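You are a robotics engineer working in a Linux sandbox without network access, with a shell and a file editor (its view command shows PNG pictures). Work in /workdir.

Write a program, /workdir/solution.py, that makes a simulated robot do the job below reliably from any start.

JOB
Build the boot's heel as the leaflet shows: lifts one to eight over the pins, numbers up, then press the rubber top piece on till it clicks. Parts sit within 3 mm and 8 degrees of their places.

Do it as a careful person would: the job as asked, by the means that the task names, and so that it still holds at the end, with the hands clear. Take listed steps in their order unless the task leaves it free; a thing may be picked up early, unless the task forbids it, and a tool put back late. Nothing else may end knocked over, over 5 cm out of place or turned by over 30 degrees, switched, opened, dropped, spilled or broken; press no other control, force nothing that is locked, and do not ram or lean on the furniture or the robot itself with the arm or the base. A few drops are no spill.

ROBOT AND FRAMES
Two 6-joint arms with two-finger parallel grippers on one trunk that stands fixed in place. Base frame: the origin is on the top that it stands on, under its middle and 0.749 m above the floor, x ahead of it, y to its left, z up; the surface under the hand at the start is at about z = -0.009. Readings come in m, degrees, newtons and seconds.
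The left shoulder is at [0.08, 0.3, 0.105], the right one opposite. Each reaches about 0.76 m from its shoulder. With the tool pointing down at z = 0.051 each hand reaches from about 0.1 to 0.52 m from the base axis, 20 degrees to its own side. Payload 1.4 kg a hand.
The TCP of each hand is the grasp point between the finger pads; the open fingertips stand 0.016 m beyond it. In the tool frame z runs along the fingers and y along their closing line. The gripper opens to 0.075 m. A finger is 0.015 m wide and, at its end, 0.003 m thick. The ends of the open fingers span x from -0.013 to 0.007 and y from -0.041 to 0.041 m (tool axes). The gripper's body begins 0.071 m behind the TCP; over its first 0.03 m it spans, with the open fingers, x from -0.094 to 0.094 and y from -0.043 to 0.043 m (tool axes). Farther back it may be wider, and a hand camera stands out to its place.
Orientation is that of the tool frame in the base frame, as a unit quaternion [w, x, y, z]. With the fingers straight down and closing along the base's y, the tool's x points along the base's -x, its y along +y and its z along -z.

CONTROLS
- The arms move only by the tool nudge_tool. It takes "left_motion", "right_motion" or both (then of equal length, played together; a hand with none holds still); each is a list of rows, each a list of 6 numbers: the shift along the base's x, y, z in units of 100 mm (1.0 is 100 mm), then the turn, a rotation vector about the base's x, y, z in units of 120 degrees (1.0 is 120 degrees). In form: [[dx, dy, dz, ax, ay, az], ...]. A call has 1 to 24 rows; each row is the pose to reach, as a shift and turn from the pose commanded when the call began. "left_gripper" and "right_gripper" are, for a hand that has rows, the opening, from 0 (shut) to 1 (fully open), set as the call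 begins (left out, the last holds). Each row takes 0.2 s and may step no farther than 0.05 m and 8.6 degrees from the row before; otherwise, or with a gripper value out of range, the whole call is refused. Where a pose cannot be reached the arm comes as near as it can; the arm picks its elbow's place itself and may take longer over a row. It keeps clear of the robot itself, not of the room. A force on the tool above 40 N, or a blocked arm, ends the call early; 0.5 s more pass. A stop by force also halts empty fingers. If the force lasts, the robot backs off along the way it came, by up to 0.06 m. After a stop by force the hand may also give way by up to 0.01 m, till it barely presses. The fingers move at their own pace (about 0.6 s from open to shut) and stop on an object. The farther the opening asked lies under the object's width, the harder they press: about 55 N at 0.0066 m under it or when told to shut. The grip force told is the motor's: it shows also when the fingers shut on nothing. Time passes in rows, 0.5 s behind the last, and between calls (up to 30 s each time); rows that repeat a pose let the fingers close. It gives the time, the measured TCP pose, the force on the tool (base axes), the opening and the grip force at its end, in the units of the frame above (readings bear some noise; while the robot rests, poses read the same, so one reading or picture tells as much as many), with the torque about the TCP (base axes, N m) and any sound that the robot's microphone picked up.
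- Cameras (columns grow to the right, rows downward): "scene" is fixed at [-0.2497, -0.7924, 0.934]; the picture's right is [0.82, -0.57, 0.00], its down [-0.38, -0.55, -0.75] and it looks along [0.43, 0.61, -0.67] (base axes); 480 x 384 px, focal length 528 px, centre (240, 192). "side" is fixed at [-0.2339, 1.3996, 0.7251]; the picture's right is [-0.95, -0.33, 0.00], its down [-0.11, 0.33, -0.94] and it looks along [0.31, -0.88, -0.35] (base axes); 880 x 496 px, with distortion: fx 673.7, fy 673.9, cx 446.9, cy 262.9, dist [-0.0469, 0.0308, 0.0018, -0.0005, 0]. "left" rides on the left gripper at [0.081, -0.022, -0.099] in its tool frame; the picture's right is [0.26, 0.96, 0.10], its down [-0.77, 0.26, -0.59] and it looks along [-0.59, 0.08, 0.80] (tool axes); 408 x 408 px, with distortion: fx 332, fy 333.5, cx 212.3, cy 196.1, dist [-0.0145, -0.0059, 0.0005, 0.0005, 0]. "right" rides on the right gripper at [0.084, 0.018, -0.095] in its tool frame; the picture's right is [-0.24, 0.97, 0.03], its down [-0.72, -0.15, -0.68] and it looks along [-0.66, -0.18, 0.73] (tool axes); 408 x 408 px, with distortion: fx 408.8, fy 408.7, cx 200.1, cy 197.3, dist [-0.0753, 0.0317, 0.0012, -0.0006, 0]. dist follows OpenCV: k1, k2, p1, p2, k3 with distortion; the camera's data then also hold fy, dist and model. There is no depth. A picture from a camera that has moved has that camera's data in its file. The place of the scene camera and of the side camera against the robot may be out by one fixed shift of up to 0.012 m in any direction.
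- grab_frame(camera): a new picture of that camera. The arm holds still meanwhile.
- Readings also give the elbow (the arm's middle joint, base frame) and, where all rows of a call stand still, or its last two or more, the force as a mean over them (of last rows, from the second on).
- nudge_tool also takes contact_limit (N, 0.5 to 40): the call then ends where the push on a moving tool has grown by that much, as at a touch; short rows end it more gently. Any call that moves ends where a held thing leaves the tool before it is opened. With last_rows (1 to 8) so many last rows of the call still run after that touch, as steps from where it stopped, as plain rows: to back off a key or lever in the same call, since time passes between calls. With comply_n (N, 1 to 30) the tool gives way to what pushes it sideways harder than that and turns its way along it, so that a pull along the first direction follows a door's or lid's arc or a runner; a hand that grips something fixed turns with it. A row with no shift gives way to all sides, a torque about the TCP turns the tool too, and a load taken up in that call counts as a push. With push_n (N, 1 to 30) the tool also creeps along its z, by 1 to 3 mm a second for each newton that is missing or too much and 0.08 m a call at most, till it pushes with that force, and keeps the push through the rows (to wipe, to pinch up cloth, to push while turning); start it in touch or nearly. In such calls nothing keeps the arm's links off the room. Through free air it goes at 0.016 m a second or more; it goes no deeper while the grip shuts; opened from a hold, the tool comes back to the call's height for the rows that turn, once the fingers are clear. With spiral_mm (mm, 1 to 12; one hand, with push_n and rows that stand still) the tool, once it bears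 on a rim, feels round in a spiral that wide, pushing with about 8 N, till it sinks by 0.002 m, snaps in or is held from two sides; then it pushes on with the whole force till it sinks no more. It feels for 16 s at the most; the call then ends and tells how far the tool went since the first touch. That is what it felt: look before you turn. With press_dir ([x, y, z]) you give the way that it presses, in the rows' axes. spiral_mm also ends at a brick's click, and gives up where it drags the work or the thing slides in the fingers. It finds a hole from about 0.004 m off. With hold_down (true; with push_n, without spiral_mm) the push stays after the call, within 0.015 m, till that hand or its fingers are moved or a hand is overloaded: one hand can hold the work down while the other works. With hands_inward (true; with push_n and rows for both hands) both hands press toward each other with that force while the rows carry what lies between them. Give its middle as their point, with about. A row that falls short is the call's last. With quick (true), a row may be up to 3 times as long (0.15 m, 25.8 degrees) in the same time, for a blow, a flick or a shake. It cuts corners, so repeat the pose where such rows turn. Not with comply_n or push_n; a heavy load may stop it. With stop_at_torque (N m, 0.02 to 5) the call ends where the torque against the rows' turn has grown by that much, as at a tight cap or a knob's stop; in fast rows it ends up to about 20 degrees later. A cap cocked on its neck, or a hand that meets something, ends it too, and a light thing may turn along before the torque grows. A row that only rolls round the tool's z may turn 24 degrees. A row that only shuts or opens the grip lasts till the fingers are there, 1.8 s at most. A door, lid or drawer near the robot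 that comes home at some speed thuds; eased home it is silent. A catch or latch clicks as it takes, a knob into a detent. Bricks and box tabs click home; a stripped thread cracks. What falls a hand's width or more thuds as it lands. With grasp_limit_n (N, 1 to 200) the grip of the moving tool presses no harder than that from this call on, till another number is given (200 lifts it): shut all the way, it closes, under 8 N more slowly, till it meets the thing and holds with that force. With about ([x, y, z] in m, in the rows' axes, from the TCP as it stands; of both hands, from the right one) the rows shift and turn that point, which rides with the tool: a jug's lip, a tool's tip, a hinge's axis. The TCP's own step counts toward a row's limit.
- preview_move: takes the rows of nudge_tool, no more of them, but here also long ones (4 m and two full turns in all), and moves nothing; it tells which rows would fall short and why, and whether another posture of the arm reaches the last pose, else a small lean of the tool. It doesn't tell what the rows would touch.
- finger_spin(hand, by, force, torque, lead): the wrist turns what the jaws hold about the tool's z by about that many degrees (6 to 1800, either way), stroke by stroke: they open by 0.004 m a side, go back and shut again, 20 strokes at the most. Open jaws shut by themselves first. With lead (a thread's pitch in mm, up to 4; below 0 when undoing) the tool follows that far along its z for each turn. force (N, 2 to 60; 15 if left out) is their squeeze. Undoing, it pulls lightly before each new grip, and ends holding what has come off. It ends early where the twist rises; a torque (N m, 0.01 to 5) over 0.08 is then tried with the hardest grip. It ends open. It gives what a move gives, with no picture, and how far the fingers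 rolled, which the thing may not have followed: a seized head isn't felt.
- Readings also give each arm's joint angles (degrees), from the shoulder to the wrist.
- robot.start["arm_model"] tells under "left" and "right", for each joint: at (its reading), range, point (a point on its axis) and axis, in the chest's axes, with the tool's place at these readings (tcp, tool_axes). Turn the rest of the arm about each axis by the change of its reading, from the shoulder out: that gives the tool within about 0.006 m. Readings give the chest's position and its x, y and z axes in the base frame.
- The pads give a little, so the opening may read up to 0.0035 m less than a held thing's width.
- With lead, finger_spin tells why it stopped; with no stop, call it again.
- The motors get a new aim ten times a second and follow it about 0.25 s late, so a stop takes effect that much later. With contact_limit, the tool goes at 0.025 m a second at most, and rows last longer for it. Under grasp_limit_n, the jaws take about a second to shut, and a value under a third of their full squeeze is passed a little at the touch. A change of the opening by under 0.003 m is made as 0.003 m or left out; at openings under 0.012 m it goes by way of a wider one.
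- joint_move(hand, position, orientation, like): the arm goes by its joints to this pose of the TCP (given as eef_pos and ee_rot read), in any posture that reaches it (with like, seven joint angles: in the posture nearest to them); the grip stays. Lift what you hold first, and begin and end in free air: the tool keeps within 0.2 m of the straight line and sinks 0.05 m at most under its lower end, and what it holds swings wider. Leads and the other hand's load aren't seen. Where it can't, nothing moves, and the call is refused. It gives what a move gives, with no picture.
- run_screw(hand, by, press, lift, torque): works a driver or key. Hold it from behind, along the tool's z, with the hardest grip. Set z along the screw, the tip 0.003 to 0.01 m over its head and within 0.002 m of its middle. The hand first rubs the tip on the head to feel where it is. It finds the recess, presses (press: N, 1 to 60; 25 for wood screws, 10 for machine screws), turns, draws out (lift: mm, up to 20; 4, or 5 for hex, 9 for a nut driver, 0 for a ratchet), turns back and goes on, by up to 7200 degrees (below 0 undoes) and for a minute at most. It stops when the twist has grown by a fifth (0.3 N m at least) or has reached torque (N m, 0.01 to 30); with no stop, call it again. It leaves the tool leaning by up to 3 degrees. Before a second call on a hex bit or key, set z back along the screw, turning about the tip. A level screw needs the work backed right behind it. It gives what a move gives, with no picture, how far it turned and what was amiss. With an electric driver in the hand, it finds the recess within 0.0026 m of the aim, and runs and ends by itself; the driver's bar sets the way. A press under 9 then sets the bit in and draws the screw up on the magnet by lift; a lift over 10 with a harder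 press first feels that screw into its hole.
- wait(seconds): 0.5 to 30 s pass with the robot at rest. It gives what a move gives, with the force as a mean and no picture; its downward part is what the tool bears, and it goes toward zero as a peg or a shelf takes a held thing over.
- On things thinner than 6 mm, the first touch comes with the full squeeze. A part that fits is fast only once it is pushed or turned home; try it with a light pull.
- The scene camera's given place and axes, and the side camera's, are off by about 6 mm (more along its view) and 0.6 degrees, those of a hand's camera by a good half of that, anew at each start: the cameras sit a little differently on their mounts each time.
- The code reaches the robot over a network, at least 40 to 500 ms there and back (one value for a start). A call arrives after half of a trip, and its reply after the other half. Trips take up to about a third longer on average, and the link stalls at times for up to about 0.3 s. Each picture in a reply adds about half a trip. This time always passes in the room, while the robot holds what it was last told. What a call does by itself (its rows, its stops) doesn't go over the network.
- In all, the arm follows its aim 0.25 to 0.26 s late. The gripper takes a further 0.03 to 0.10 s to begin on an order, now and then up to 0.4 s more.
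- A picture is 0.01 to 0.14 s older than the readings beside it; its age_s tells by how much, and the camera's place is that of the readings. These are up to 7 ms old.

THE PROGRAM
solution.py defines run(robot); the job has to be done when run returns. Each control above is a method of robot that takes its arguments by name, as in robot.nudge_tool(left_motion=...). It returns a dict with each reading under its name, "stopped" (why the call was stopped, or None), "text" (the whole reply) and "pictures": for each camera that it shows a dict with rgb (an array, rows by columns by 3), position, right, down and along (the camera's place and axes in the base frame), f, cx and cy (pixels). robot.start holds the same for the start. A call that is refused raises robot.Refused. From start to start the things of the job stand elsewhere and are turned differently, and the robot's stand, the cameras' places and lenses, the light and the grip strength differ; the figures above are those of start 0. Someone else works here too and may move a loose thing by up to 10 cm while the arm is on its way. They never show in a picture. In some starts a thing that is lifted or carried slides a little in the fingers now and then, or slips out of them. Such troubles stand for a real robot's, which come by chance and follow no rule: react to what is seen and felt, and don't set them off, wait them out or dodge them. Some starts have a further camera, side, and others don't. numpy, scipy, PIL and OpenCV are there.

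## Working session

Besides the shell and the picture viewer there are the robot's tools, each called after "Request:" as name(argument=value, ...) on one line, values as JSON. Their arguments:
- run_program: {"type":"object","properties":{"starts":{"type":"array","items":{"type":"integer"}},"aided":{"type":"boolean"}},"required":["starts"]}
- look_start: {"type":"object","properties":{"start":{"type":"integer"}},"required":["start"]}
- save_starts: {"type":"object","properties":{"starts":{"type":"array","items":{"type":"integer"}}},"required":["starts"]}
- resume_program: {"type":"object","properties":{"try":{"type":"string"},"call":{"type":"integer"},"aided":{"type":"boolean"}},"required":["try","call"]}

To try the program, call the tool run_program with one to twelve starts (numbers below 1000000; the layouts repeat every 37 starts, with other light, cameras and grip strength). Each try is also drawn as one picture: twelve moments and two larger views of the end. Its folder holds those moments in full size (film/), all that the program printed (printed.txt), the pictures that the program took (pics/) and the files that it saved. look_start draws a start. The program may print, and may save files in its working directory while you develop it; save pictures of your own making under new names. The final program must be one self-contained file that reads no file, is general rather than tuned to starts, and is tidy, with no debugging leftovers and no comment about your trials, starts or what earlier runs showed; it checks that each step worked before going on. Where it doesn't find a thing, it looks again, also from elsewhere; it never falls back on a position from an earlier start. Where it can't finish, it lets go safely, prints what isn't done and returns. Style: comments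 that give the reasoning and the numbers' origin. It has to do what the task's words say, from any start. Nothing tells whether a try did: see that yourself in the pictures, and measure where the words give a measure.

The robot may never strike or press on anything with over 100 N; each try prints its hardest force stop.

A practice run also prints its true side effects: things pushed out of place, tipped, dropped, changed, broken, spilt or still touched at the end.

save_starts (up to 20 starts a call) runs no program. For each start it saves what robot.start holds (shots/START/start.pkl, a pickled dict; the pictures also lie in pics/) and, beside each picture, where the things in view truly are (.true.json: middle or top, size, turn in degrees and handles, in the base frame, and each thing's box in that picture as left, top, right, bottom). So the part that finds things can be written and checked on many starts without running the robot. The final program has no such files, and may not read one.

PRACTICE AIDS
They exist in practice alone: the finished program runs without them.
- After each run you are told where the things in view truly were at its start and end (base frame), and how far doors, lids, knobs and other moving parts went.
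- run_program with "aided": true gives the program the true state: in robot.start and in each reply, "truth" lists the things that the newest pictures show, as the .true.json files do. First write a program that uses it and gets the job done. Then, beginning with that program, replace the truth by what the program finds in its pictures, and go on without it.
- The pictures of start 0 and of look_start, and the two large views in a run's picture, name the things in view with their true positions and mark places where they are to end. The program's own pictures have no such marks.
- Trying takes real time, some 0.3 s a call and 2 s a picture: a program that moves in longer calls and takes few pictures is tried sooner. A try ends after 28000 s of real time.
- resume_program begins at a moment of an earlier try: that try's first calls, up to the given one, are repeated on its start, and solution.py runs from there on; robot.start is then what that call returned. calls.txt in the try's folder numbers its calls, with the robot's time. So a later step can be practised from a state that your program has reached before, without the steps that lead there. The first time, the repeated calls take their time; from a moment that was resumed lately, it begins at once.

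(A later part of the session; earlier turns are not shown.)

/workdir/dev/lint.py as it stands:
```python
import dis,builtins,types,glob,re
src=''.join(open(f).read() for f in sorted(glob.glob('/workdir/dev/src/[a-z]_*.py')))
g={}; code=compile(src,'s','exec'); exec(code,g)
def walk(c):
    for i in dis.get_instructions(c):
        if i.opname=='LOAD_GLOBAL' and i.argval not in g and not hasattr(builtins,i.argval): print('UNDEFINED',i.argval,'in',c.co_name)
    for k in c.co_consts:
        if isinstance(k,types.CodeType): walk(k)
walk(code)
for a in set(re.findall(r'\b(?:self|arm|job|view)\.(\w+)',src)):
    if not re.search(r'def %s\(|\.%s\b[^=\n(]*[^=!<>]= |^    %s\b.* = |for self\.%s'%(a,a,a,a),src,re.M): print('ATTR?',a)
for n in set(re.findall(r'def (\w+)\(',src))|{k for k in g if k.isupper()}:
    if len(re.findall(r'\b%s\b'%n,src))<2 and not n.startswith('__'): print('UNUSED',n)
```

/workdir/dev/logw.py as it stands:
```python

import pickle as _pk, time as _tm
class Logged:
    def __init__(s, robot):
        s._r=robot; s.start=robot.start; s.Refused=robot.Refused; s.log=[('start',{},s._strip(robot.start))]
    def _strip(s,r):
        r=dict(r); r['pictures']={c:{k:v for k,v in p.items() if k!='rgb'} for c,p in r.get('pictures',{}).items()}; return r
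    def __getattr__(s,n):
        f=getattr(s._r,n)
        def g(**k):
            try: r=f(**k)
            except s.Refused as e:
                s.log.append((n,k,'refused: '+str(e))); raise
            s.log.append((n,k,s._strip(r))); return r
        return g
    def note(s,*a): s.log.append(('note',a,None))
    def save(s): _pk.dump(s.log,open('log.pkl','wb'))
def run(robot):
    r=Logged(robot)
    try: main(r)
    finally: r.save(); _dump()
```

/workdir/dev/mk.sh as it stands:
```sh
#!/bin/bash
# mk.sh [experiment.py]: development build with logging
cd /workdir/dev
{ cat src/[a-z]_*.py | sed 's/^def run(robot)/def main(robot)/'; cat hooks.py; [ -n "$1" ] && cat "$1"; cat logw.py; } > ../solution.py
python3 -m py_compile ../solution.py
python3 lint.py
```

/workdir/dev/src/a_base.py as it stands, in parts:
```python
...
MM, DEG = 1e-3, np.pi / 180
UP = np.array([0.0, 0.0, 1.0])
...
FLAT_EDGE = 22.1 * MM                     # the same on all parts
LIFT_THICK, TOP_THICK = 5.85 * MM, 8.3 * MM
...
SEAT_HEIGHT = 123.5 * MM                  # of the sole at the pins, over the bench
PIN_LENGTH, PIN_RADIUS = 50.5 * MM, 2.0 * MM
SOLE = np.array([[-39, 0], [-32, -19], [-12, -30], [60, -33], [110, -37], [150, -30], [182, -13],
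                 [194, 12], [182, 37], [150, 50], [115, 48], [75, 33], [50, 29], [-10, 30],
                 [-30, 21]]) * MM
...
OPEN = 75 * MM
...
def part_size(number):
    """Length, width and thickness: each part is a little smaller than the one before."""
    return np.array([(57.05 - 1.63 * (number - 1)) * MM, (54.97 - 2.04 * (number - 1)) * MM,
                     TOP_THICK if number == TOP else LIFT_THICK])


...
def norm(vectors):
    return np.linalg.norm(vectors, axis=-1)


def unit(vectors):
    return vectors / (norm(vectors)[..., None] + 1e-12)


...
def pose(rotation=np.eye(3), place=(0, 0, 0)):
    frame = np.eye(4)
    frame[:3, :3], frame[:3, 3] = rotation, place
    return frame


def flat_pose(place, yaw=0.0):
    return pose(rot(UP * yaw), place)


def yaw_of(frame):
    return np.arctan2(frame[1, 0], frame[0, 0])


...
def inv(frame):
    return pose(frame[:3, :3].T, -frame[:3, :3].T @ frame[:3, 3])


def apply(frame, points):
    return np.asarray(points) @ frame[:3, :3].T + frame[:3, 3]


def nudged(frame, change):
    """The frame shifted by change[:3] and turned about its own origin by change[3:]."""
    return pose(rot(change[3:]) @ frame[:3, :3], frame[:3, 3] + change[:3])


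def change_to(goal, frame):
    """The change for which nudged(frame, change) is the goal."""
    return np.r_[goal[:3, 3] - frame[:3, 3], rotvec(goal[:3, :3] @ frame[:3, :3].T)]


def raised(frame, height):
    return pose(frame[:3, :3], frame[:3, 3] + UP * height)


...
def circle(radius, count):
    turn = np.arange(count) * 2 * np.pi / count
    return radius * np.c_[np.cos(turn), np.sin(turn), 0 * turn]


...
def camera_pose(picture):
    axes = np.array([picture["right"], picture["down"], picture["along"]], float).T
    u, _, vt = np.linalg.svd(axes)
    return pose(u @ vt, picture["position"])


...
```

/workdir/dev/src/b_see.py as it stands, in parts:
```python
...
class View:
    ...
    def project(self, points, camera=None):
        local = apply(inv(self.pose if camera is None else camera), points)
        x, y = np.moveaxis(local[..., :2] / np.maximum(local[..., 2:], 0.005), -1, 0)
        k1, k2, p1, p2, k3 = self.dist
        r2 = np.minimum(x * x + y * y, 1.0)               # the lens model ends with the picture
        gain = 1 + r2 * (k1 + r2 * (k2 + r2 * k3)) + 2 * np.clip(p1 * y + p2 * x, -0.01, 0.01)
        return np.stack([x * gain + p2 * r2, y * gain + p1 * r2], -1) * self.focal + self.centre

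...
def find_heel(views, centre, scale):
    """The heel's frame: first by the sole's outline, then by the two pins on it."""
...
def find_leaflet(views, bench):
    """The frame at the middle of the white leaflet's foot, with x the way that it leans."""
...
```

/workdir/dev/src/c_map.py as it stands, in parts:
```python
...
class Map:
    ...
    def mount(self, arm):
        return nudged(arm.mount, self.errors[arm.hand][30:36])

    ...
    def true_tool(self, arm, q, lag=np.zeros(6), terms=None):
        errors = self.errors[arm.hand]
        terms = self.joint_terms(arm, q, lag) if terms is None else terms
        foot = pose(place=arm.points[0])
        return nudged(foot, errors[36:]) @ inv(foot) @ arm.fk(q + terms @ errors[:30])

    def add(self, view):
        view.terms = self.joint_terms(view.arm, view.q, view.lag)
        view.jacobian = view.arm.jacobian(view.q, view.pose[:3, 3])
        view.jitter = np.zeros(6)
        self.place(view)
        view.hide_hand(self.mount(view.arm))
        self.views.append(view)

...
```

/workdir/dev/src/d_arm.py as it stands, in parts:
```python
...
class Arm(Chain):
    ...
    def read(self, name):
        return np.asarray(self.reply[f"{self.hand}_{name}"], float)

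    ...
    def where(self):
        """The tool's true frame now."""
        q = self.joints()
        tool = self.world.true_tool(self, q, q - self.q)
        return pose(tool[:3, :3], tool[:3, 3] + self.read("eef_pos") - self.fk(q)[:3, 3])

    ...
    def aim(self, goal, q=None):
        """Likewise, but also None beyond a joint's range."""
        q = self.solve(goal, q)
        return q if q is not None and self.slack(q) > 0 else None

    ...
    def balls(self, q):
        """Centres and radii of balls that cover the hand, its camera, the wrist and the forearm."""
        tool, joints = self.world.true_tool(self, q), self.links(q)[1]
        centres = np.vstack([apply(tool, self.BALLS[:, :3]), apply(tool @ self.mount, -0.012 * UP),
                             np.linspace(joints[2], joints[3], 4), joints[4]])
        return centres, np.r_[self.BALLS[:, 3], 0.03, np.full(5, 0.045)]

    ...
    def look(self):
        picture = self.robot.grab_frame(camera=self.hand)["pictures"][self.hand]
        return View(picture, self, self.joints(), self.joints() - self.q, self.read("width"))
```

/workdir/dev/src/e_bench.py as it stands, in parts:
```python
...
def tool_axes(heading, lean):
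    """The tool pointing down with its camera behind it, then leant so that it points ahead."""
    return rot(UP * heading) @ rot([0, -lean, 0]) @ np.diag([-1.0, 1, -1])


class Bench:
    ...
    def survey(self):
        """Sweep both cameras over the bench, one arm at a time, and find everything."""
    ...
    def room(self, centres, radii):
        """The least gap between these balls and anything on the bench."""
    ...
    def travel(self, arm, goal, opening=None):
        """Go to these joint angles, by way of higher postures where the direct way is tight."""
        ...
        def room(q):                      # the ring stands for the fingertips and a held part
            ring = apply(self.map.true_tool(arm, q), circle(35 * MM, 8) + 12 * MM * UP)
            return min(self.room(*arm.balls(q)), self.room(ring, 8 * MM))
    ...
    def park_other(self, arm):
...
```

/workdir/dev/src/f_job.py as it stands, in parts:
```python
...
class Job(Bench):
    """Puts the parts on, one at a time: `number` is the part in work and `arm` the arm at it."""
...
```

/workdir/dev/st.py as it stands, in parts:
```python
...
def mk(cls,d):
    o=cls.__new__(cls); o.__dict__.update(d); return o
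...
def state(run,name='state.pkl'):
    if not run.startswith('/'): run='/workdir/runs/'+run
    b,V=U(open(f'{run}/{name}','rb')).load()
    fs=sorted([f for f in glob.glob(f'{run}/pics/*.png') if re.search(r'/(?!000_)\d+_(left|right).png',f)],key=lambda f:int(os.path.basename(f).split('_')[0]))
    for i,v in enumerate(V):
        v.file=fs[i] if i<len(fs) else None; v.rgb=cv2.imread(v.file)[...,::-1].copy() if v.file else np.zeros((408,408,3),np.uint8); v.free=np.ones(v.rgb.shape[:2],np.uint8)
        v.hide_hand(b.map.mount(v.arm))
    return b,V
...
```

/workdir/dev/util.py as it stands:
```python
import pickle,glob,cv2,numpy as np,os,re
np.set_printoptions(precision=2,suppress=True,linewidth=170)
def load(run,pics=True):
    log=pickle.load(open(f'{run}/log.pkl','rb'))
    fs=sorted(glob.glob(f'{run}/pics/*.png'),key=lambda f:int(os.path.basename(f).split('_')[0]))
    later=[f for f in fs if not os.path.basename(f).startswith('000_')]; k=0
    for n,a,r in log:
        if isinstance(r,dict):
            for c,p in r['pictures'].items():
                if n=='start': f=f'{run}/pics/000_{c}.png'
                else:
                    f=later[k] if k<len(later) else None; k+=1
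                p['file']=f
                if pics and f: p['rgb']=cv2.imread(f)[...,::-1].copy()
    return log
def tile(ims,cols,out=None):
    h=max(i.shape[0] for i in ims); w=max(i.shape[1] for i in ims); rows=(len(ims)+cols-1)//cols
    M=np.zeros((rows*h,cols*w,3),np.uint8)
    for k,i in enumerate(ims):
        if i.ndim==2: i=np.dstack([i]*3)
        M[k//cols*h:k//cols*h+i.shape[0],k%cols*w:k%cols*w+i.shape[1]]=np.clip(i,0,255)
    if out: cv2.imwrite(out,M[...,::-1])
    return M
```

```bash
cd /workdir/dev; export OMP_NUM_THREADS=1; rm -f /tmp/o.png; cat > stops.py <<'E'
from st import *
run=sys.argv[1]; b,V=state(run); log=load('/workdir/runs/'+run,False); c=0
print('heel',b.heel.frame[:3,3],round(yaw_of(b.heel.frame)/DEG),'leaflet',b.leaflet[:3,3],round(yaw_of(b.leaflet)/DEG))
for i,(n,k,r) in enumerate(log):
    if isinstance(r,dict) and r.get('stopped') and 'sank' not in r['stopped'] and c<int(sys.argv[2]):
        c+=1; h='left' if 'left_motion' in k else 'right'; arm=b.arms[h=='right']
        for j in (i-2,i-1,i):
            n2,k2,r2=log[j]
            if n2=='nudge_tool' and h+'_motion' in k2:
                q=np.radians(r2[h+'_joint angles'])[arm.REAL]
                print(j,r2['time_s'],len(k2[h+'_motion']),r2[h+'_eef_pos'],(q/DEG).round(),'F',r2[h+'_wrist_force'],'T',r2[h+'_torque'],'room %.0f'%(b.room(*arm.balls(q))/MM),(r2['stopped'] or '')[11:18])
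E
python3 stops.py 016_start7 3; python3 stops.py 016_start14 1; ls ../runs/016_start7/film ../runs/016_start14/film | head -40 | tr '\n' ' '; python3 - <<'E'
from st import *
ims=[]
for run,ids in (('016_start7',(79,80,81)),('016_start14',(106,107,114))):
    b,V=state(run); ims+=[V[i].rgb[::-1,::-1] for i in ids]
    ims.append(cv2.imread(f'/workdir/runs/{run}/pics/000_scene.png')[...,::-1])
tile(ims,4,'/tmp/o.png')
E
```

```text
heel [0.31 0.16 0.12] -121 leaflet [ 0.44 -0.01 -0.01] -33
266 498.1 24 [0.3005, -0.1412, 0.1323] [ 22. -16. 121.  45.  77.  25.] F [3.2, 0.8, 3.8] T [-0.03, 0.21, -0.07] room 74 
267 500.3 10 [0.2414, -0.0699, 0.0829] [ 48. -13. 129.  34.  84.   2.] F [-0.4, -1.5, 1.0] T [0.35, -0.02, 0.07] room 17 row 8 (
270 506.4 5 [0.2259, -0.0541, 0.0823] [ 54. -13. 128.  33.  86.  -4.] F [1.9, -5.2, 8.7] T [1.33, 0.02, 0.21] room 18 
272 509.2 9 [0.2273, -0.0515, 0.0782] [ 54. -14. 132.  28.  85.  -5.] F [0.7, -4.2, 2.0] T [-0.04, 0.11, 0.07] room 18 row 9 (
275 515.3 5 [0.2213, -0.0514, 0.0776] [ 56. -12. 129.  32.  86.  -5.] F [-1.5, -3.4, 6.0] T [0.93, -0.26, 0.2] room 18 
277 518.2 9 [0.2102, -0.0309, 0.0612] [ 56. -11. 134.  23.  80.  -6.] F [-2.0, -2.1, 0.9] T [0.07, 0.1, 0.08] room -2 row 9 (
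heel [ 0.23 -0.02  0.11] -48 leaflet [ 0.45  0.08 -0.  ] 45
369 779.7 7 [0.11, 0.0047, 0.2101] [67.  7. 80. 88. 79. 69.] F [3.3, 7.1, 5.0] T [-0.06, -0.02, -0.04] room -12 
371 785.8 24 [0.1483, -0.0563, 0.1252] [ 42. -24. 137.  42.  30. -65.] F [4.6, -0.6, 2.5] T [0.01, 0.12, 0.16] room -6 row 22 
../runs/016_start14/film: 00_0s.png 01_25s.png 02_62s.png 03_88s.png 04_136s.png 05_173s.png 06_261s.png 07_327s.png 08_455s.png 09_570s.png 10_749s.png 11_797s.png  ../runs/016_start7/film: 00_0s.png 01_23s.png 02_50s.png 03_76s.png 04_111s.png 05_147s.png 06_200s.png 07_256s.png 08_325s.png 09_408s.png 10_506s.png 11_594s.png 
```

View /tmp/o.png

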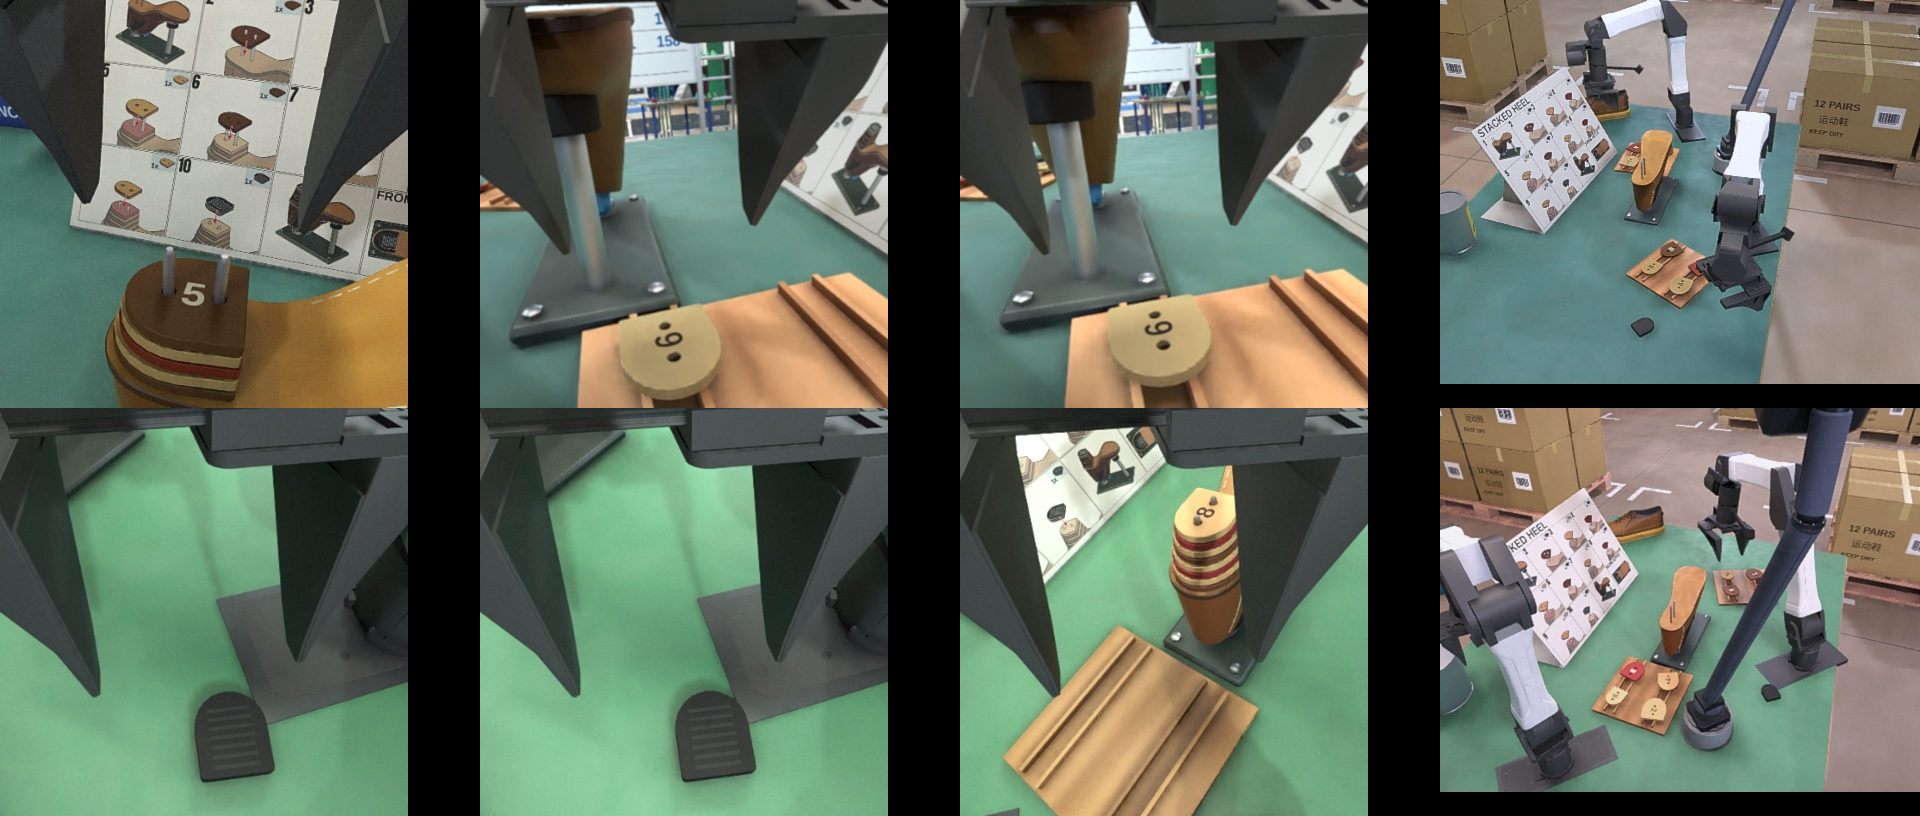

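```bash
cd /workdir/dev; export OMP_NUM_THREADS=1; python3 - <<'E'
from st import *
b,V=state('016_start7'); M=b.map; print(M.scale)
for i in (80,81):
    print(i,(apply(inv(V[i].tool)@b.heel.frame,np.c_[SOLE[5:10],[0.026]*5]*M.scale)/MM).round().tolist())
print(apply(inv(b.heel.frame),b.parts[6].frame[:3,3])/MM)
log=load('/workdir/runs/016_start14',False); k=0
for i,(n,a,r) in enumerate(log):
    k+=n=='grab_frame'
    if k in(107,108) and n=='nudge_tool': print(k,i,a.get('right_gripper'),r['right_eef_pos'],r['right_width'],r['right_wrist_force'],np.round(r['right_joint angles']),[l[:150] for l in r['text'].split('\n') if l[:4] not in('left','righ','ches','time','stop')])
E
cat > x3.py <<'E'
def main(robot):
    b=Job(robot); b.survey(); L,R=b.arms
    place=np.array([0.26,0.10,0.26])
    # right camera looks at the left hand from the right
    cam=b.map.mount(R); best=None
    for lean in np.arange(40,75,5)*DEG:
        ax=tool_axes(80*DEG,lean); tgt=apply(cam,[0,-0.06,0.30]); q=R.aim(pose(ax,place+0.06*UP-ax@tgt))
        if q is not None: best=q; break
    b.travel(R,best)
    q0=L.aim(pose(tool_axes(-50*DEG,35*DEG),place))
    for roll,op in ((0,1),(-45,1),(-90,1),(45,1),(90,1),(45,0.5)):
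        q=q0.copy(); q[5]=roll*DEG; b.travel(L,q,op*OPEN); v=R.look(); b.map.add(v); v.other=L.where(); v.otherq=q
    b.park_other(None)
E
./mk.sh x3.py
```

```text
1.0318233360495264
80 [[-100.0, 71.0, -15.0], [-72.0, 53.0, -33.0], [-61.0, 27.0, -39.0], [-72.0, 2.0, -33.0], [-100.0, -12.0, -16.0]]
81 [[-105.0, 61.0, -20.0], [-76.0, 45.0, -38.0], [-64.0, 19.0, -44.0], [-74.0, -7.0, -38.0], [-102.0, -21.0, -21.0]]
[ 227.49   35.84 -106.53]
107 344 None [0.0428, -0.1703, 0.077] 0.075 [3.6, 1.5, 3.2] [ 66. -28.   0. 139.  74.  81.  73.] []
107 345 None [0.0428, -0.1703, 0.077] 0.075 [3.7, 1.0, 2.1] [ 66. -28.   0. 139.  74.  81.  73.] []
107 346 None [0.0428, -0.1703, 0.077] 0.075 [3.4, 2.2, 3.0] [ 66. -28.   0. 139.  74.  81.  73.] []
107 347 None [0.0429, -0.1699, 0.0761] 0.075 [3.0, 1.6, 1.9] [ 66. -28.   0. 139.  74.  81.  73.] []
107 348 None [0.0429, -0.1699, 0.0761] 0.075 [1.5, 1.3, 1.6] [ 66. -28.   0. 139.  74.  81.  73.] []
107 349 None [0.0429, -0.1699, 0.0761] 0.075 [2.2, 1.6, 1.6] [ 66. -28.   0. 139.  74.  81.  73.] []
108 351 0.7090096811457497 [0.0431, -0.1695, 0.076] 0.0529 [2.6, 1.5, 2.0] [ 66. -28.   0. 139.  74.  81.  74.] []
108 352 None [0.0431, -0.17, 0.0749] 0.0529 [2.3, 2.7, 1.6] [ 66. -28.   0. 140.  74.  81.  74.] []
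108 353 0.0 [0.0429, -0.1688, 0.0751] 0.0 [2.3, 1.5, 0.5] [ 67. -28.   0. 140.  74.  81.  74.] []
108 354 1.0 [0.0429, -0.1688, 0.0751] 0.075 [1.6, -0.4, 1.8] [ 67. -28.   0. 140.  74.  81.  74.] []
108 355 None [0.0449, -0.1632, 0.1176] 0.075 [-1.0, -1.2, -2.9] [ 67. -28.   0. 130.  82.  81.  74.] []
108 356 1.0 [0.3092, -0.1119, 0.2183] 0.075 [-5.0, -1.5, -4.2] [24.  4.  0. 82. 87. 80. 87.] []
108 357 1.0 [0.3053, -0.1135, 0.2218] 0.075 [6.9, 0.8, 5.6] [24.  2.  0. 82. 87. 81. 90.] []
UNUSED tilt_of
```

Request:
run_program(starts=[0])

```text
start 0: the program ran to its end; ended at 160 s after 83 calls; force stops 0; side effects: none; picture: runs/017_start0/film.png
truly, at the start (base frame, m): heel lift middle [0.218, -0.31, 0.011], turned 93.0 degrees; heel lift middle [0.338, 0.285, 0.011], turned 59.0 degrees; heel lift middle [0.321, -0.249, 0.011], turned -119.0 degrees; heel lift middle [0.303, 0.211, 0.011], turned 60.0 degrees; heel lift middle [0.378, 0.176, 0.011], turned 69.0 degrees; heel lift middle [0.293, -0.335, 0.011], turned -110.0 degrees; heel lift middle [0.411, 0.256, 0.011], turned 55.0 degrees; heel lift middle [0.234, -0.238, 0.011], turned 54.0 degrees; rubber top piece middle [0.153, 0.173, -0.004], turned 57.0 degrees; ribbed board middle [0.362, 0.234, 0.0], turned -111.0 degrees; ribbed board middle [0.265, -0.286, 0.0], turned -103.0 degrees; sneaker middle [0.55, -0.458, 0.038], turned 57.0 degrees; heel leaflet middle [0.568, -0.099, 0.122], turned -113.0 degrees; sealed cement tin middle [0.795, 0.199, 0.058], turned 54.0 degrees
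truly, at the end (base frame, m): heel lift middle [0.218, -0.31, 0.011], turned 93.0 degrees; heel lift middle [0.338, 0.285, 0.011], turned 59.0 degrees; heel lift middle [0.321, -0.249, 0.011], turned -119.0 degrees; heel lift middle [0.303, 0.211, 0.011], turned 60.0 degrees; heel lift middle [0.378, 0.176, 0.011], turned 69.0 degrees; heel lift middle [0.293, -0.335, 0.011], turned -110.0 degrees; heel lift middle [0.411, 0.256, 0.011], turned 55.0 degrees; heel lift middle [0.234, -0.238, 0.011], turned 54.0 degrees; rubber top piece middle [0.153, 0.173, -0.004], turned 57.0 degrees; ribbed board middle [0.265, -0.286, 0.0], turned -103.0 degrees; ribbed board middle [0.362, 0.234, 0.0], turned -111.0 degrees; sneaker middle [0.55, -0.458, 0.038], turned 57.0 degrees
```

```bash
cd /workdir/dev; export OMP_NUM_THREADS=1; rm -f /tmp/o.png; cat > hand.py <<'E'
from st import *
b,V=state('017_start0'); ims=[]; L=b.arms[0]
for v in V[-6:-1]:
    im=cv2.resize(v.rgb,None,fx=1.3,fy=1.3)
    C,R=L.balls(v.otherq); C=apply(v.other@inv(b.map.true_tool(L,v.otherq)),C)
    for c,r in zip(C,R): cv2.circle(im,tuple((v.project(c)*1.3).astype(int).tolist()),int(1.3*r*v.focal[0]/norm(c-v.pose[:3,3])),(255,255,0),1)
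    B=np.array([[x,y,z] for z in(-71,-101) for x,y in((-94,-43),(-94,43),(6,43),(6,-43))])*MM
    P=(v.project(apply(v.other,B))*1.3).astype(np.int32); cv2.polylines(im,[P[:4],P[4:]],True,(255,0,0),1)
    ims.append(im[::-1,::-1])
tile(ims,3,'/tmp/o.png')
E
python3 hand.py
```

```text
(no output)
```

View /tmp/o.png

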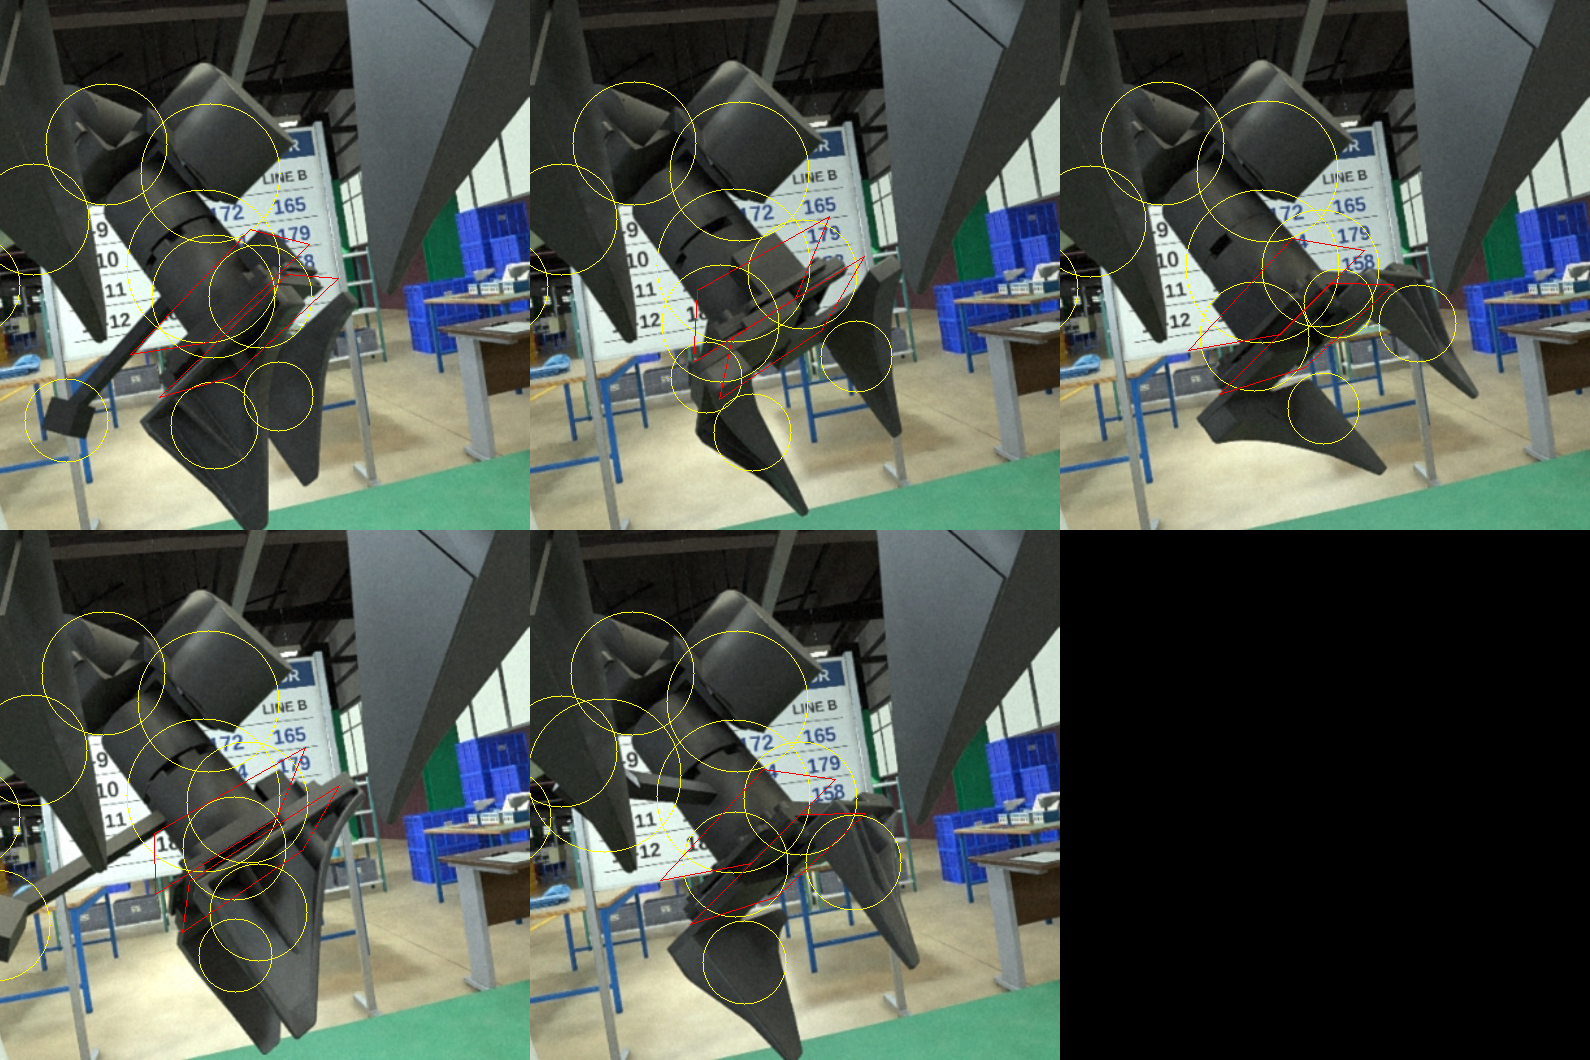

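```bash
cd /workdir/dev; export OMP_NUM_THREADS=1; python3 - <<'E'
from st import *
from scipy.optimize import least_squares
b,V=state('017_start0'); W=V[-6:-1]
def tri(obs,x0):
    def res(p):
        out=[]
        for k,px in obs:
            px=(529-np.array(px))/1.3; c=[W[k].project(apply(W[k].other,p*[1,s,1]*MM))-px for s in(-1,1)]; out+=list(min(c,key=norm))
        return out
    r=least_squares(res,x0); print(r.x.round(),np.abs(r.fun).max().round(1))
tri([(0,(350,298)),(1,(360,260)),(2,(148,430)),(3,(358,267)),(4,(140,415))],[-85,42,-58])
tri([(0,(142,418)),(1,(167,425)),(3,(180,412))],[20,42,-58])
tri([(0,(257,527)),(0,(312,482)),(1,(275,514)),(1,(368,435)),(2,(323,468)),(2,(415,394)),(4,(385,435))],[0,39,15])
tri([(0,(70,413)),(3,(3,410))],[85,-20,-100]); print(b.arms[0].mount[:3,3])
for a in b.arms: print(a.low/DEG,a.high/DEG)
E
cat off1.py
```

```text
[-63.  90. -64.] 35.1
[  8.  62. -66.] 4.5
[ 4. 39. 15.] 3.4
[  89.  -14. -107.] 5.2
[ 0.08 -0.02 -0.1 ]
[-148.  -88.    2.  -88.    2. -118.] [173. 118. 175.  88. 178. 118.]
[-148.  -88.    2.  -88.    2. -118.] [173. 118. 175.  88. 178. 118.]
import sys,time,json
exec(''.join(open(f'/workdir/dev/src/{n}.py').read() for n in('a_base','b_see','c_map')))
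from util import *
def build(runs,verbose=True):
    M=Map(); arms=None; things={}; t0=time.time(); sc=[]
    for run in runs:
        log=load(run); st=log[0][2]; arms=arms or {h:Chain(st,h) for h in HANDS}; V={h:[] for h in HANDS}
        for n,a,r in log:
            if n=='nudge_tool': last=r
            if n=='note' and a[0]=='cmd': cmd=a
            if n=='grab_frame' and a['camera'] in HANDS:
                h=a['camera']; q=np.radians(last[h+'_joint angles'])[Chain.REAL]
                V[h].append(View(r['pictures'][h],arms[h],q,q-cmd[3],last[h+'_width']))
        if not M.fingertips:
            for h in HANDS: M.fingertips[h]=(V[h][0],find_fingertips(V[h]))
            M.fit()
        for h in HANDS:
            for v in V[h]:
                M.add(v); z=M.bench+RIB_HEIGHT+LIFT_THICK; c=v.pose[:3,3]+v.pose[:3,2]*(z-v.pose[2,3])/v.pose[2,2]
                for k,(f,s,m) in find_lifts(v,flat_pose(c),0.3).items():
                    t=things.setdefault(k,Thing(f,RIB_HEIGHT+LIFT_THICK)); sc.append((m,outline_support(v,f,s,k),outline_support(v,f@flat_pose([0,0,0],np.pi),s,k),np.sort(number_scores(v,f,s))[-2]))
                    d=change_to(f,t.frame)
                    if norm(d[:3])>0.07 or abs(d[5])>0.3: print('odd',k,d,sc[-1]); continue
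                    v.sightings.append((t,spot_sighting(HOLES,v.project(apply(f,HOLES*s)),0.12)))
        t1=time.time(); M.fit(4,1000); M.fit(3)
    if verbose:
        res=np.concatenate([s.misfit(v,t.frame,M.scale)[0] for v in M.views for t,s in v.sightings])*0.12
        s=int(runs[0].split('start')[-1]); T=json.load(open(f'/workdir/shots/{s}/pics/000_scene.true.json'))['things']; L=[t for t in T if t['name']=='heel lift']
        ts=sum(sum(t['size'][:2]) for t in L)/sum(part_size(k)[:2].sum() for k in range(1,9))
        e=np.array([apply(things[k].frame,[(FLAT_EDGE-part_size(k)[0]/2)*ts,0,-0.003])-L[k-1]['centre'] for k in things])*1000
        print(s,'n',[sum(t is things.get(k) for v in M.views for t,_ in v.sightings) for k in range(1,9)],'res %.2f %.2f'%(res.std(),abs(res).max()),'scale %.3f/%.3f'%(M.scale,ts),'err',e.mean(0),e.std(0),'t %.1f %.1f'%(t1-t0,time.time()-t1),np.min(sc,0)[:2],np.max(sc,0)[2:])
        print('   jitter',np.degrees([v.jitter for v in M.views if v.sightings]).std(0),'tips',[M.fingertips[h][1].misfit(M.fingertips[h][0],np.eye(4),1,M.mount(arms[h]))[0].round(1) for h in HANDS])
    return M,arms,things
if __name__=='__main__':
    for s in(0,3,7,14,20,21,26,28):
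        M,arms,things=build([f'/workdir/runs/007_start{s}']); pickle.dump((M,arms,things),open(f'/tmp/map{s}.pkl','wb'))
        if s==0: M0=M
    M,arms,things=build(['/workdir/runs/007_start0','/workdir/runs/005_start0'])
    for h in HANDS:
        for m in(M0,M): e=m.errors[h]; print(h,np.degrees(e[:30]).round(1),e[30:33]*1000,np.degrees(e[33:36]),e[36:39]*1000,np.degrees(e[39:]))
    M.fingertips={}; M.fit(); print([M.errors[h][30:33]*1000 for h in HANDS])
```

```bash
cd /workdir/dev; export OMP_NUM_THREADS=1; python3 - <<'E'
from st import *
from scipy.optimize import least_squares
b,V=state('017_start0'); W=V[-6:-1]
obs=[(0,(350,298)),(1,(360,260)),(2,(148,430)),(3,(358,267)),(4,(140,415))]
r=min((least_squares(lambda p:np.ravel([W[k].project(apply(W[k].other,p*[1,s,1]*MM))-(529-np.array(px))/1.3 for (k,px),s in zip(obs,S)]),[-85,42,-58],loss='soft_l1') for S in itertools.product((-1,1),repeat=5)),key=lambda r:r.cost); print(r.x,r.fun.round())
E
cat > heels.py <<'E'
from st import *
from scipy.optimize import least_squares
H={}
for s in range(37):
    S=pickle.load(open(f'/workdir/shots/{s}/start.pkl','rb')); p=S['pictures']['scene']
    v=mk(View,dict(rgb=np.asarray(p['rgb'],np.uint8),focal=np.array([p['f'],p.get('fy',p['f'])]),centre=np.array([p['cx'],p['cy']])-.5,dist=np.asarray(p.get('dist',np.zeros(5))),pose=camera_pose(p))); v.free=np.ones(v.rgb.shape[:2],np.uint8)
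    T=json.load(open(f'/workdir/shots/{s}/pics/000_scene.true.json'))['things']; L=[t for t in T if t['name']=='heel lift']
    P=np.array([t['centre'] for t in L]); px=np.array([np.reshape(t['box'],(2,2)).mean(0)-.5 for t in L]); p0=v.pose
    x=least_squares(lambda x:np.r_[np.ravel(v.project(P,nudged(p0,x))-px),x/0.008],np.zeros(6),loss='soft_l1').x; v.pose=nudged(p0,x)
    sc=np.mean([t['size'][0] for t in T if t['name']=='ribbed board'])
    bench=min(t['foot_top_z'][0] for t in T if t['name']=='ribbed board'); ts=sum(sum(t['size'][:2]) for t in L)/sum(part_size(k)[:2].sum() for k in range(1,9)) if len(L)==8 else 1
    mid=(P.min(0)+P.max(0))/2; mid[2]=bench+SEAT_HEIGHT*ts
    h=find_heel([v],mid,ts); lf=find_leaflet([v],bench)[1]
    allT={}
    for f in glob.glob(f'/workdir/shots/{s}/pics/*.true.json'):
        for t in json.load(open(f))['things']: allT[tuple(t['centre'])]=t
    H[s]=dict(heel=h,leaflet=lf,scale=ts,bench=bench,things=list(allT.values()))
    if s in(0,3,7,9,14,21,28) or h is None or len(L)<8: print(s,len(L),sum(t['name']=='heel lift' for t in allT.values()),h is not None and (apply(h,[-0.0064,0,0.003]).round(3).tolist(),round(yaw_of(h)/DEG)))
pickle.dump(H,open('heels.pkl','wb'))
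E
python3 heels.py
```

```text
[-85.74  65.96 -59.89] [  1.  -1.  -8.   1.  -4.  -2.   2.  10. -68.  11.]
0 8 8 ([0.311, 0.073, 0.116], -123)
3 8 8 ([0.301, 0.105, 0.123], -77)Traceback (most recent call last):
  File "/workdir/dev/heels.py", line 8, in <module>
    P=np.array([t['centre'] for t in L]); px=np.array([np.reshape(t['box'],(2,2)).mean(0)-.5 for t in L]); p0=v.pose
                                                                  ~^^^^^^^
KeyError: 'box'
```

```bash
cd /workdir/dev; export OMP_NUM_THREADS=1; python3 - <<'E'
s=open('heels.py').read()
s=s.replace("""P=np.array([t['centre'] for t in L]); px=np.array([np.reshape(t['box'],(2,2)).mean(0)-.5 for t in L]);""","""P=np.array([t['centre'] for t in L if 'box' in t]); px=np.array([np.reshape(t['box'],(2,2)).mean(0)-.5 for t in L if 'box' in t]);""")
s=s.replace("    mid=(P.min","    P=np.array([t['centre'] for t in L]); mid=(P.min")
open('heels.py','w').write(s)
E
python3 heels.py; cat > tr.py <<'E'
"""true misalignment at line-up and contact, from aided runs"""
from st import *
for run in sys.argv[1:]:
    b,V=state(run); M=b.map; log=load('/workdir/runs/'+run,False); G=[r for n,a,r in log if n=='grab_frame']
    def things(r): t=r['truth']; return t['things'] if isinstance(t,dict) else t
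    def frame(t,n):
        f=flat_pose(t['centre'],t['yaw']*DEG); return f@pose(place=[(part_size(n)[0]/2-FLAT_EDGE)*M.scale,0,part_size(n)[2]/2*M.scale])
    S={}
    for v,r in zip(V,G):
        if hasattr(v,'held') and v.width>0.07 and v.number<9:
            c=[t for t in things(r) if t['name']=='heel lift' and norm(np.array(t['centre'][:2])-b.heel.frame[:2,3])<0.025]
            if c: S[v.number]=raised(frame(max(c,key=lambda t:t['centre'][2]),v.number),-v.number*LIFT_THICK*M.scale)
    H=flat_pose(np.mean([f[:3,3] for f in S.values()],0),np.mean([yaw_of(f) for f in S.values()])); print(run,'scale %.3f'%M.scale,(np.std([f[:3,3] for f in S.values()],0)/MM).round(1))
    def rel(i):
        v=V[i]; f=v.tool@v.held; c=[t for t in things(G[i]) if t['name']==('heel lift' if v.number<9 else 'rubber top piece')]
        if not c: return None
        t=frame(max(c,key=lambda t:t['centre'][2]),v.number); e=change_to(inv(b.heel.frame)@f,np.eye(4)); t=change_to(inv(H)@t,np.eye(4))
        ray=unit((f[:3,3]-v.pose[:3,3])@b.heel.frame[:3,:3]*[1,1,0]); A=np.array([ray,np.cross(UP,ray),UP])
        return np.r_[A@t[:3]/MM,t[5]/DEG],np.r_[A@(e-t)[:3]/MM,(e-t)[5]/DEG]
    for i,v in enumerate(V[:-1]):
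        w=V[i+1]
        if hasattr(v,'held') and v.width<0.07 and v.sightings and hasattr(w,'held') and not w.sightings and rel(i) and rel(i+1):
            a,e=rel(i); c,e2=rel(i+1); z=(PIN_LENGTH+part_size(v.number)[2])*M.scale/MM; a[2]-=z; c[2]-=z
            print(' v%d'%i,v.number,v.arm.hand[0],'true',a.round(1),'err',e.round(1),'| after',c[:3].round(1),'err',e2[:3].round(1))
E
python3 tr.py 016_start14 016_start28 016_start9 016_start21 | sed 's/  */ /g'
```

```text
0 8 8 ([0.311, 0.073, 0.116], -123)
3 8 8 ([0.301, 0.105, 0.123], -77)
7 8 8 ([0.237, 0.134, 0.123], -108)
9 8 8 ([0.207, -0.343, 0.115], -28)
14 8 8 ([0.124, -0.008, 0.121], -38)
21 8 8 ([0.382, 0.238, 0.116], -134)
28 8 8 ([0.392, -0.238, 0.121], -179)
016_start14 scale 0.961 [0.3 0.4 0.4]
 v36 1 r true [-1.8 0.6 7.1 0.6] err [ 1.9 -0.6 -0.5 0.8] | after [-2.1 2. 1.1] err [ 1.6 -0.3 -1.6]
 v48 2 l true [-1.8 -0. 7.1 0.6] err [ 1.5 -0.1 -1.4 0.6] | after [-1.8 -0. 1.1] err [ 0.9 -0.1 -0.9]
 v60 3 l true [-1.8 0.6 7.1 -0.4] err [ 1.7 -1. -1.8 1.3] | after [-1.9 -0.8 1.1] err [ 1.3 0.5 -1.6]
 v69 4 l true [-1.2 0.6 7.1 -0.4] err [ 1.4 -0.2 -2. 0.7] | after [ -0.5 -0.2 -10.9] err [ 0.7 -0. -1.1]
 v76 5 r true [-1.9 0.9 8.1 -1.4] err [ 1.6 -0.8 -2. 1.9] | after [-1.9 0.9 1.1] err [ 2.2 -0.6 -1.9]
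 v84 6 r true [-2.5 0.9 9.1 -1.4] err [ 2.4 -0.5 -2.1 2.5] | after [-2.5 0.9 1.1] err [ 2.9 0. -2.1]
 v92 7 r true [-2.4 0.3 7.1 -1.4] err [ 2.8 -0.5 -1.8 2.4] | after [-2.3 0.3 1.1] err [ 3.4 -0.4 -2.8]
 v103 8 r true [-0.8 -0. 5.1 0.6] err [ 0.6 -0. -0.4 -0.1] | after [-0.2 0.8 -7.9] err [ 0.6 -0.8 0. ]
016_start28 scale 1.019 [0.3 0.3 0.4]
 v36 1 r true [-2.6 -0.6 9.3 -1. ] err [ 2.6 0.5 -1.4 0. ] | after [-2.2 0.3 1.3] err [ 2.2 0.2 -1.1]
 v46 2 r true [-1.7 -0.2 8.3 0. ] err [ 1.9 -0. -1.1 -0.3] | after [ -0.4 0.3 -10.7] err [ 1.9 0.5 -1.1]
 v53 3 r true [-3.3 0.1 7.3 -1. ] err [ 3. 0. -1.4 0.3] | after [-2.9 1. 1.3] err [ 3.2 0.5 -2.1]
 v61 4 r true [-2.5 0.5 7.3 -1. ] err [ 2.4 -0.2 -0.9 0.3] | after [-2.5 0.5 1.3] err [ 2.1 0. -1.2]
 v73 5 r true [-3.5 -0.6 8.3 -2. ] err [ 3.6 -0.1 -2.7 3.1] | after [-3.5 -0.6 1.3] err [ 4.8 0.3 -3.2]
016_start9 scale 0.966 [0.4 0.4 0.3]
 v40 1 l true [-1.5 0.7 10.6 0.9] err [ 1.7 -0.4 -3.8 -1. ] | after [-0.8 1.5 0.6] err [ 1.9 -0.5 -4.4]
 v49 2 r true [-1.8 0.9 5.6 -2.1] err [ 3.3 -0.6 -1.7 1.2] | after [-1.8 0.9 1.6] err [ 2.5 0.1 -1.4]
 v57 3 r true [-1.2 -0.3 7.6 -0.1] err [ 0.9 0.1 -0.8 -0.6] | after [-0.1 0.7 -9.4] err [ 1.4 -0.2 -0.6]
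 v65 4 l true [-0.6 -0.4 9.6 0.9] err [ 0.9 -0.2 -4.1 0. ] | after [ 0. 0.5 -7.4] err [ 0.8 -0.6 -4. ]
 v72 5 l true [ 1.1 -0. 7.6 0.9] err [ 0.1 0. -2.3 -0.4] | after [ -0.3 -0.3 -11.4] err [ 0.9 -0.6 -4. ]
 v79 6 r true [-1. 0.2 5.6 0.9] err [ 1.4 -0. -1.3 -0.5] | after [ -0. 0.2 -14.4] err [ 1.8 -0.2 -0.6]
 v88 7 l true [-1.9 0.4 7.6 -0.1] err [ 1.8 -0.1 -1.9 0.5] | after [ -1. 0.1 -11.4] err [ 1.4 -0.1 -1.7]
 v100 8 r true [-2.1 1.5 6.6 2.9] err [ 2.4 -0.7 -0.5 -2.6] | after [-2.2 0.5 1.6] err [ 3.1 0.1 -0.9]
 v110 9 l true [ 0.7 0.4 5.4 -0.1] err [-0.7 -0.2 0.9 0.2] | after [-0.6 -0.2 -2.6] err [ 0.6 0.1 -1. ]
016_start21 scale 0.989 [0.3 0.3 0.5]
 v42 1 l true [-1.9 -0.3 6.6 0.1] err [ 1.6 -0.2 -1.2 0.8] | after [-1.9 -0.3 1.6] err [ 1.7 -0.2 -2.5]
 v57 2 l true [-0.9 0.6 8.6 0.1] err [ 1. -0.3 -0.6 0.7] | after [ -0.9 0.6 -10.4] err [ 1.1 -0.6 -0.3]
 v69 3 l true [-0.7 0.4 7.6 0.1] err [ 0.6 -0.2 -0.6 0.7] | after [ -0.5 -0.5 -11.4] err [ 1. -0.1 -0.5]
 v80 4 l true [-1.5 0.1 6.6 0.1] err [ 1. -0.2 -0.7 0.3] | after [ -0.5 0.3 -12.4] err [ 0.5 -0.6 -0. ]
 v88 5 l true [-1.3 -0. 5.6 0.1] err [ 0.7 -0. -0.8 0.5] | after [ -0.3 0.1 -12.4] err [ 1. -0.9 -0.7]
 v100 6 l true [-1.2 0.8 7.6 0.1] err [ 1.4 -0. -1.4 0.4] | after [-2.2 0.6 1.6] err [ 0.9 0.6 -2.1]
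 v111 7 l true [-1. 0.6 7.6 0.1] err [ 0.7 0.1 -1. 0.4] | after [ 0.1 -0.3 -11.4] err [ 0.2 -0.4 -1.2]
 v118 8 l true [0.2 0.5 5.6 2.1] err [ 0.2 -0.1 -0.4 -0.9] | after [1.2 0.6 1.6] err [ 0.9 -0.5 -1.4]
 v121 8 l true [-3.8 0.1 7.6 0.1] err [ 0.9 -0.2 -0.5 -0.1] | after [-3.8 0.1 1.6] err [ 0.6 0.3 -1.5]
 v125 8 l true [1.2 0.6 7.6 0.1] err [ 1.3 -0.5 -0.8 -0.1] | after [ 0.2 0.5 -8.4] err [ 0.7 -0.5 -1. ]
 v137 9 l true [-4.6 -0. 9.3 2.1] err [ 4.3 0.3 -3.2 -2.1] | after [ 0.4 0.3 -2.7] err [-0.6 -0.5 -1. ]
```

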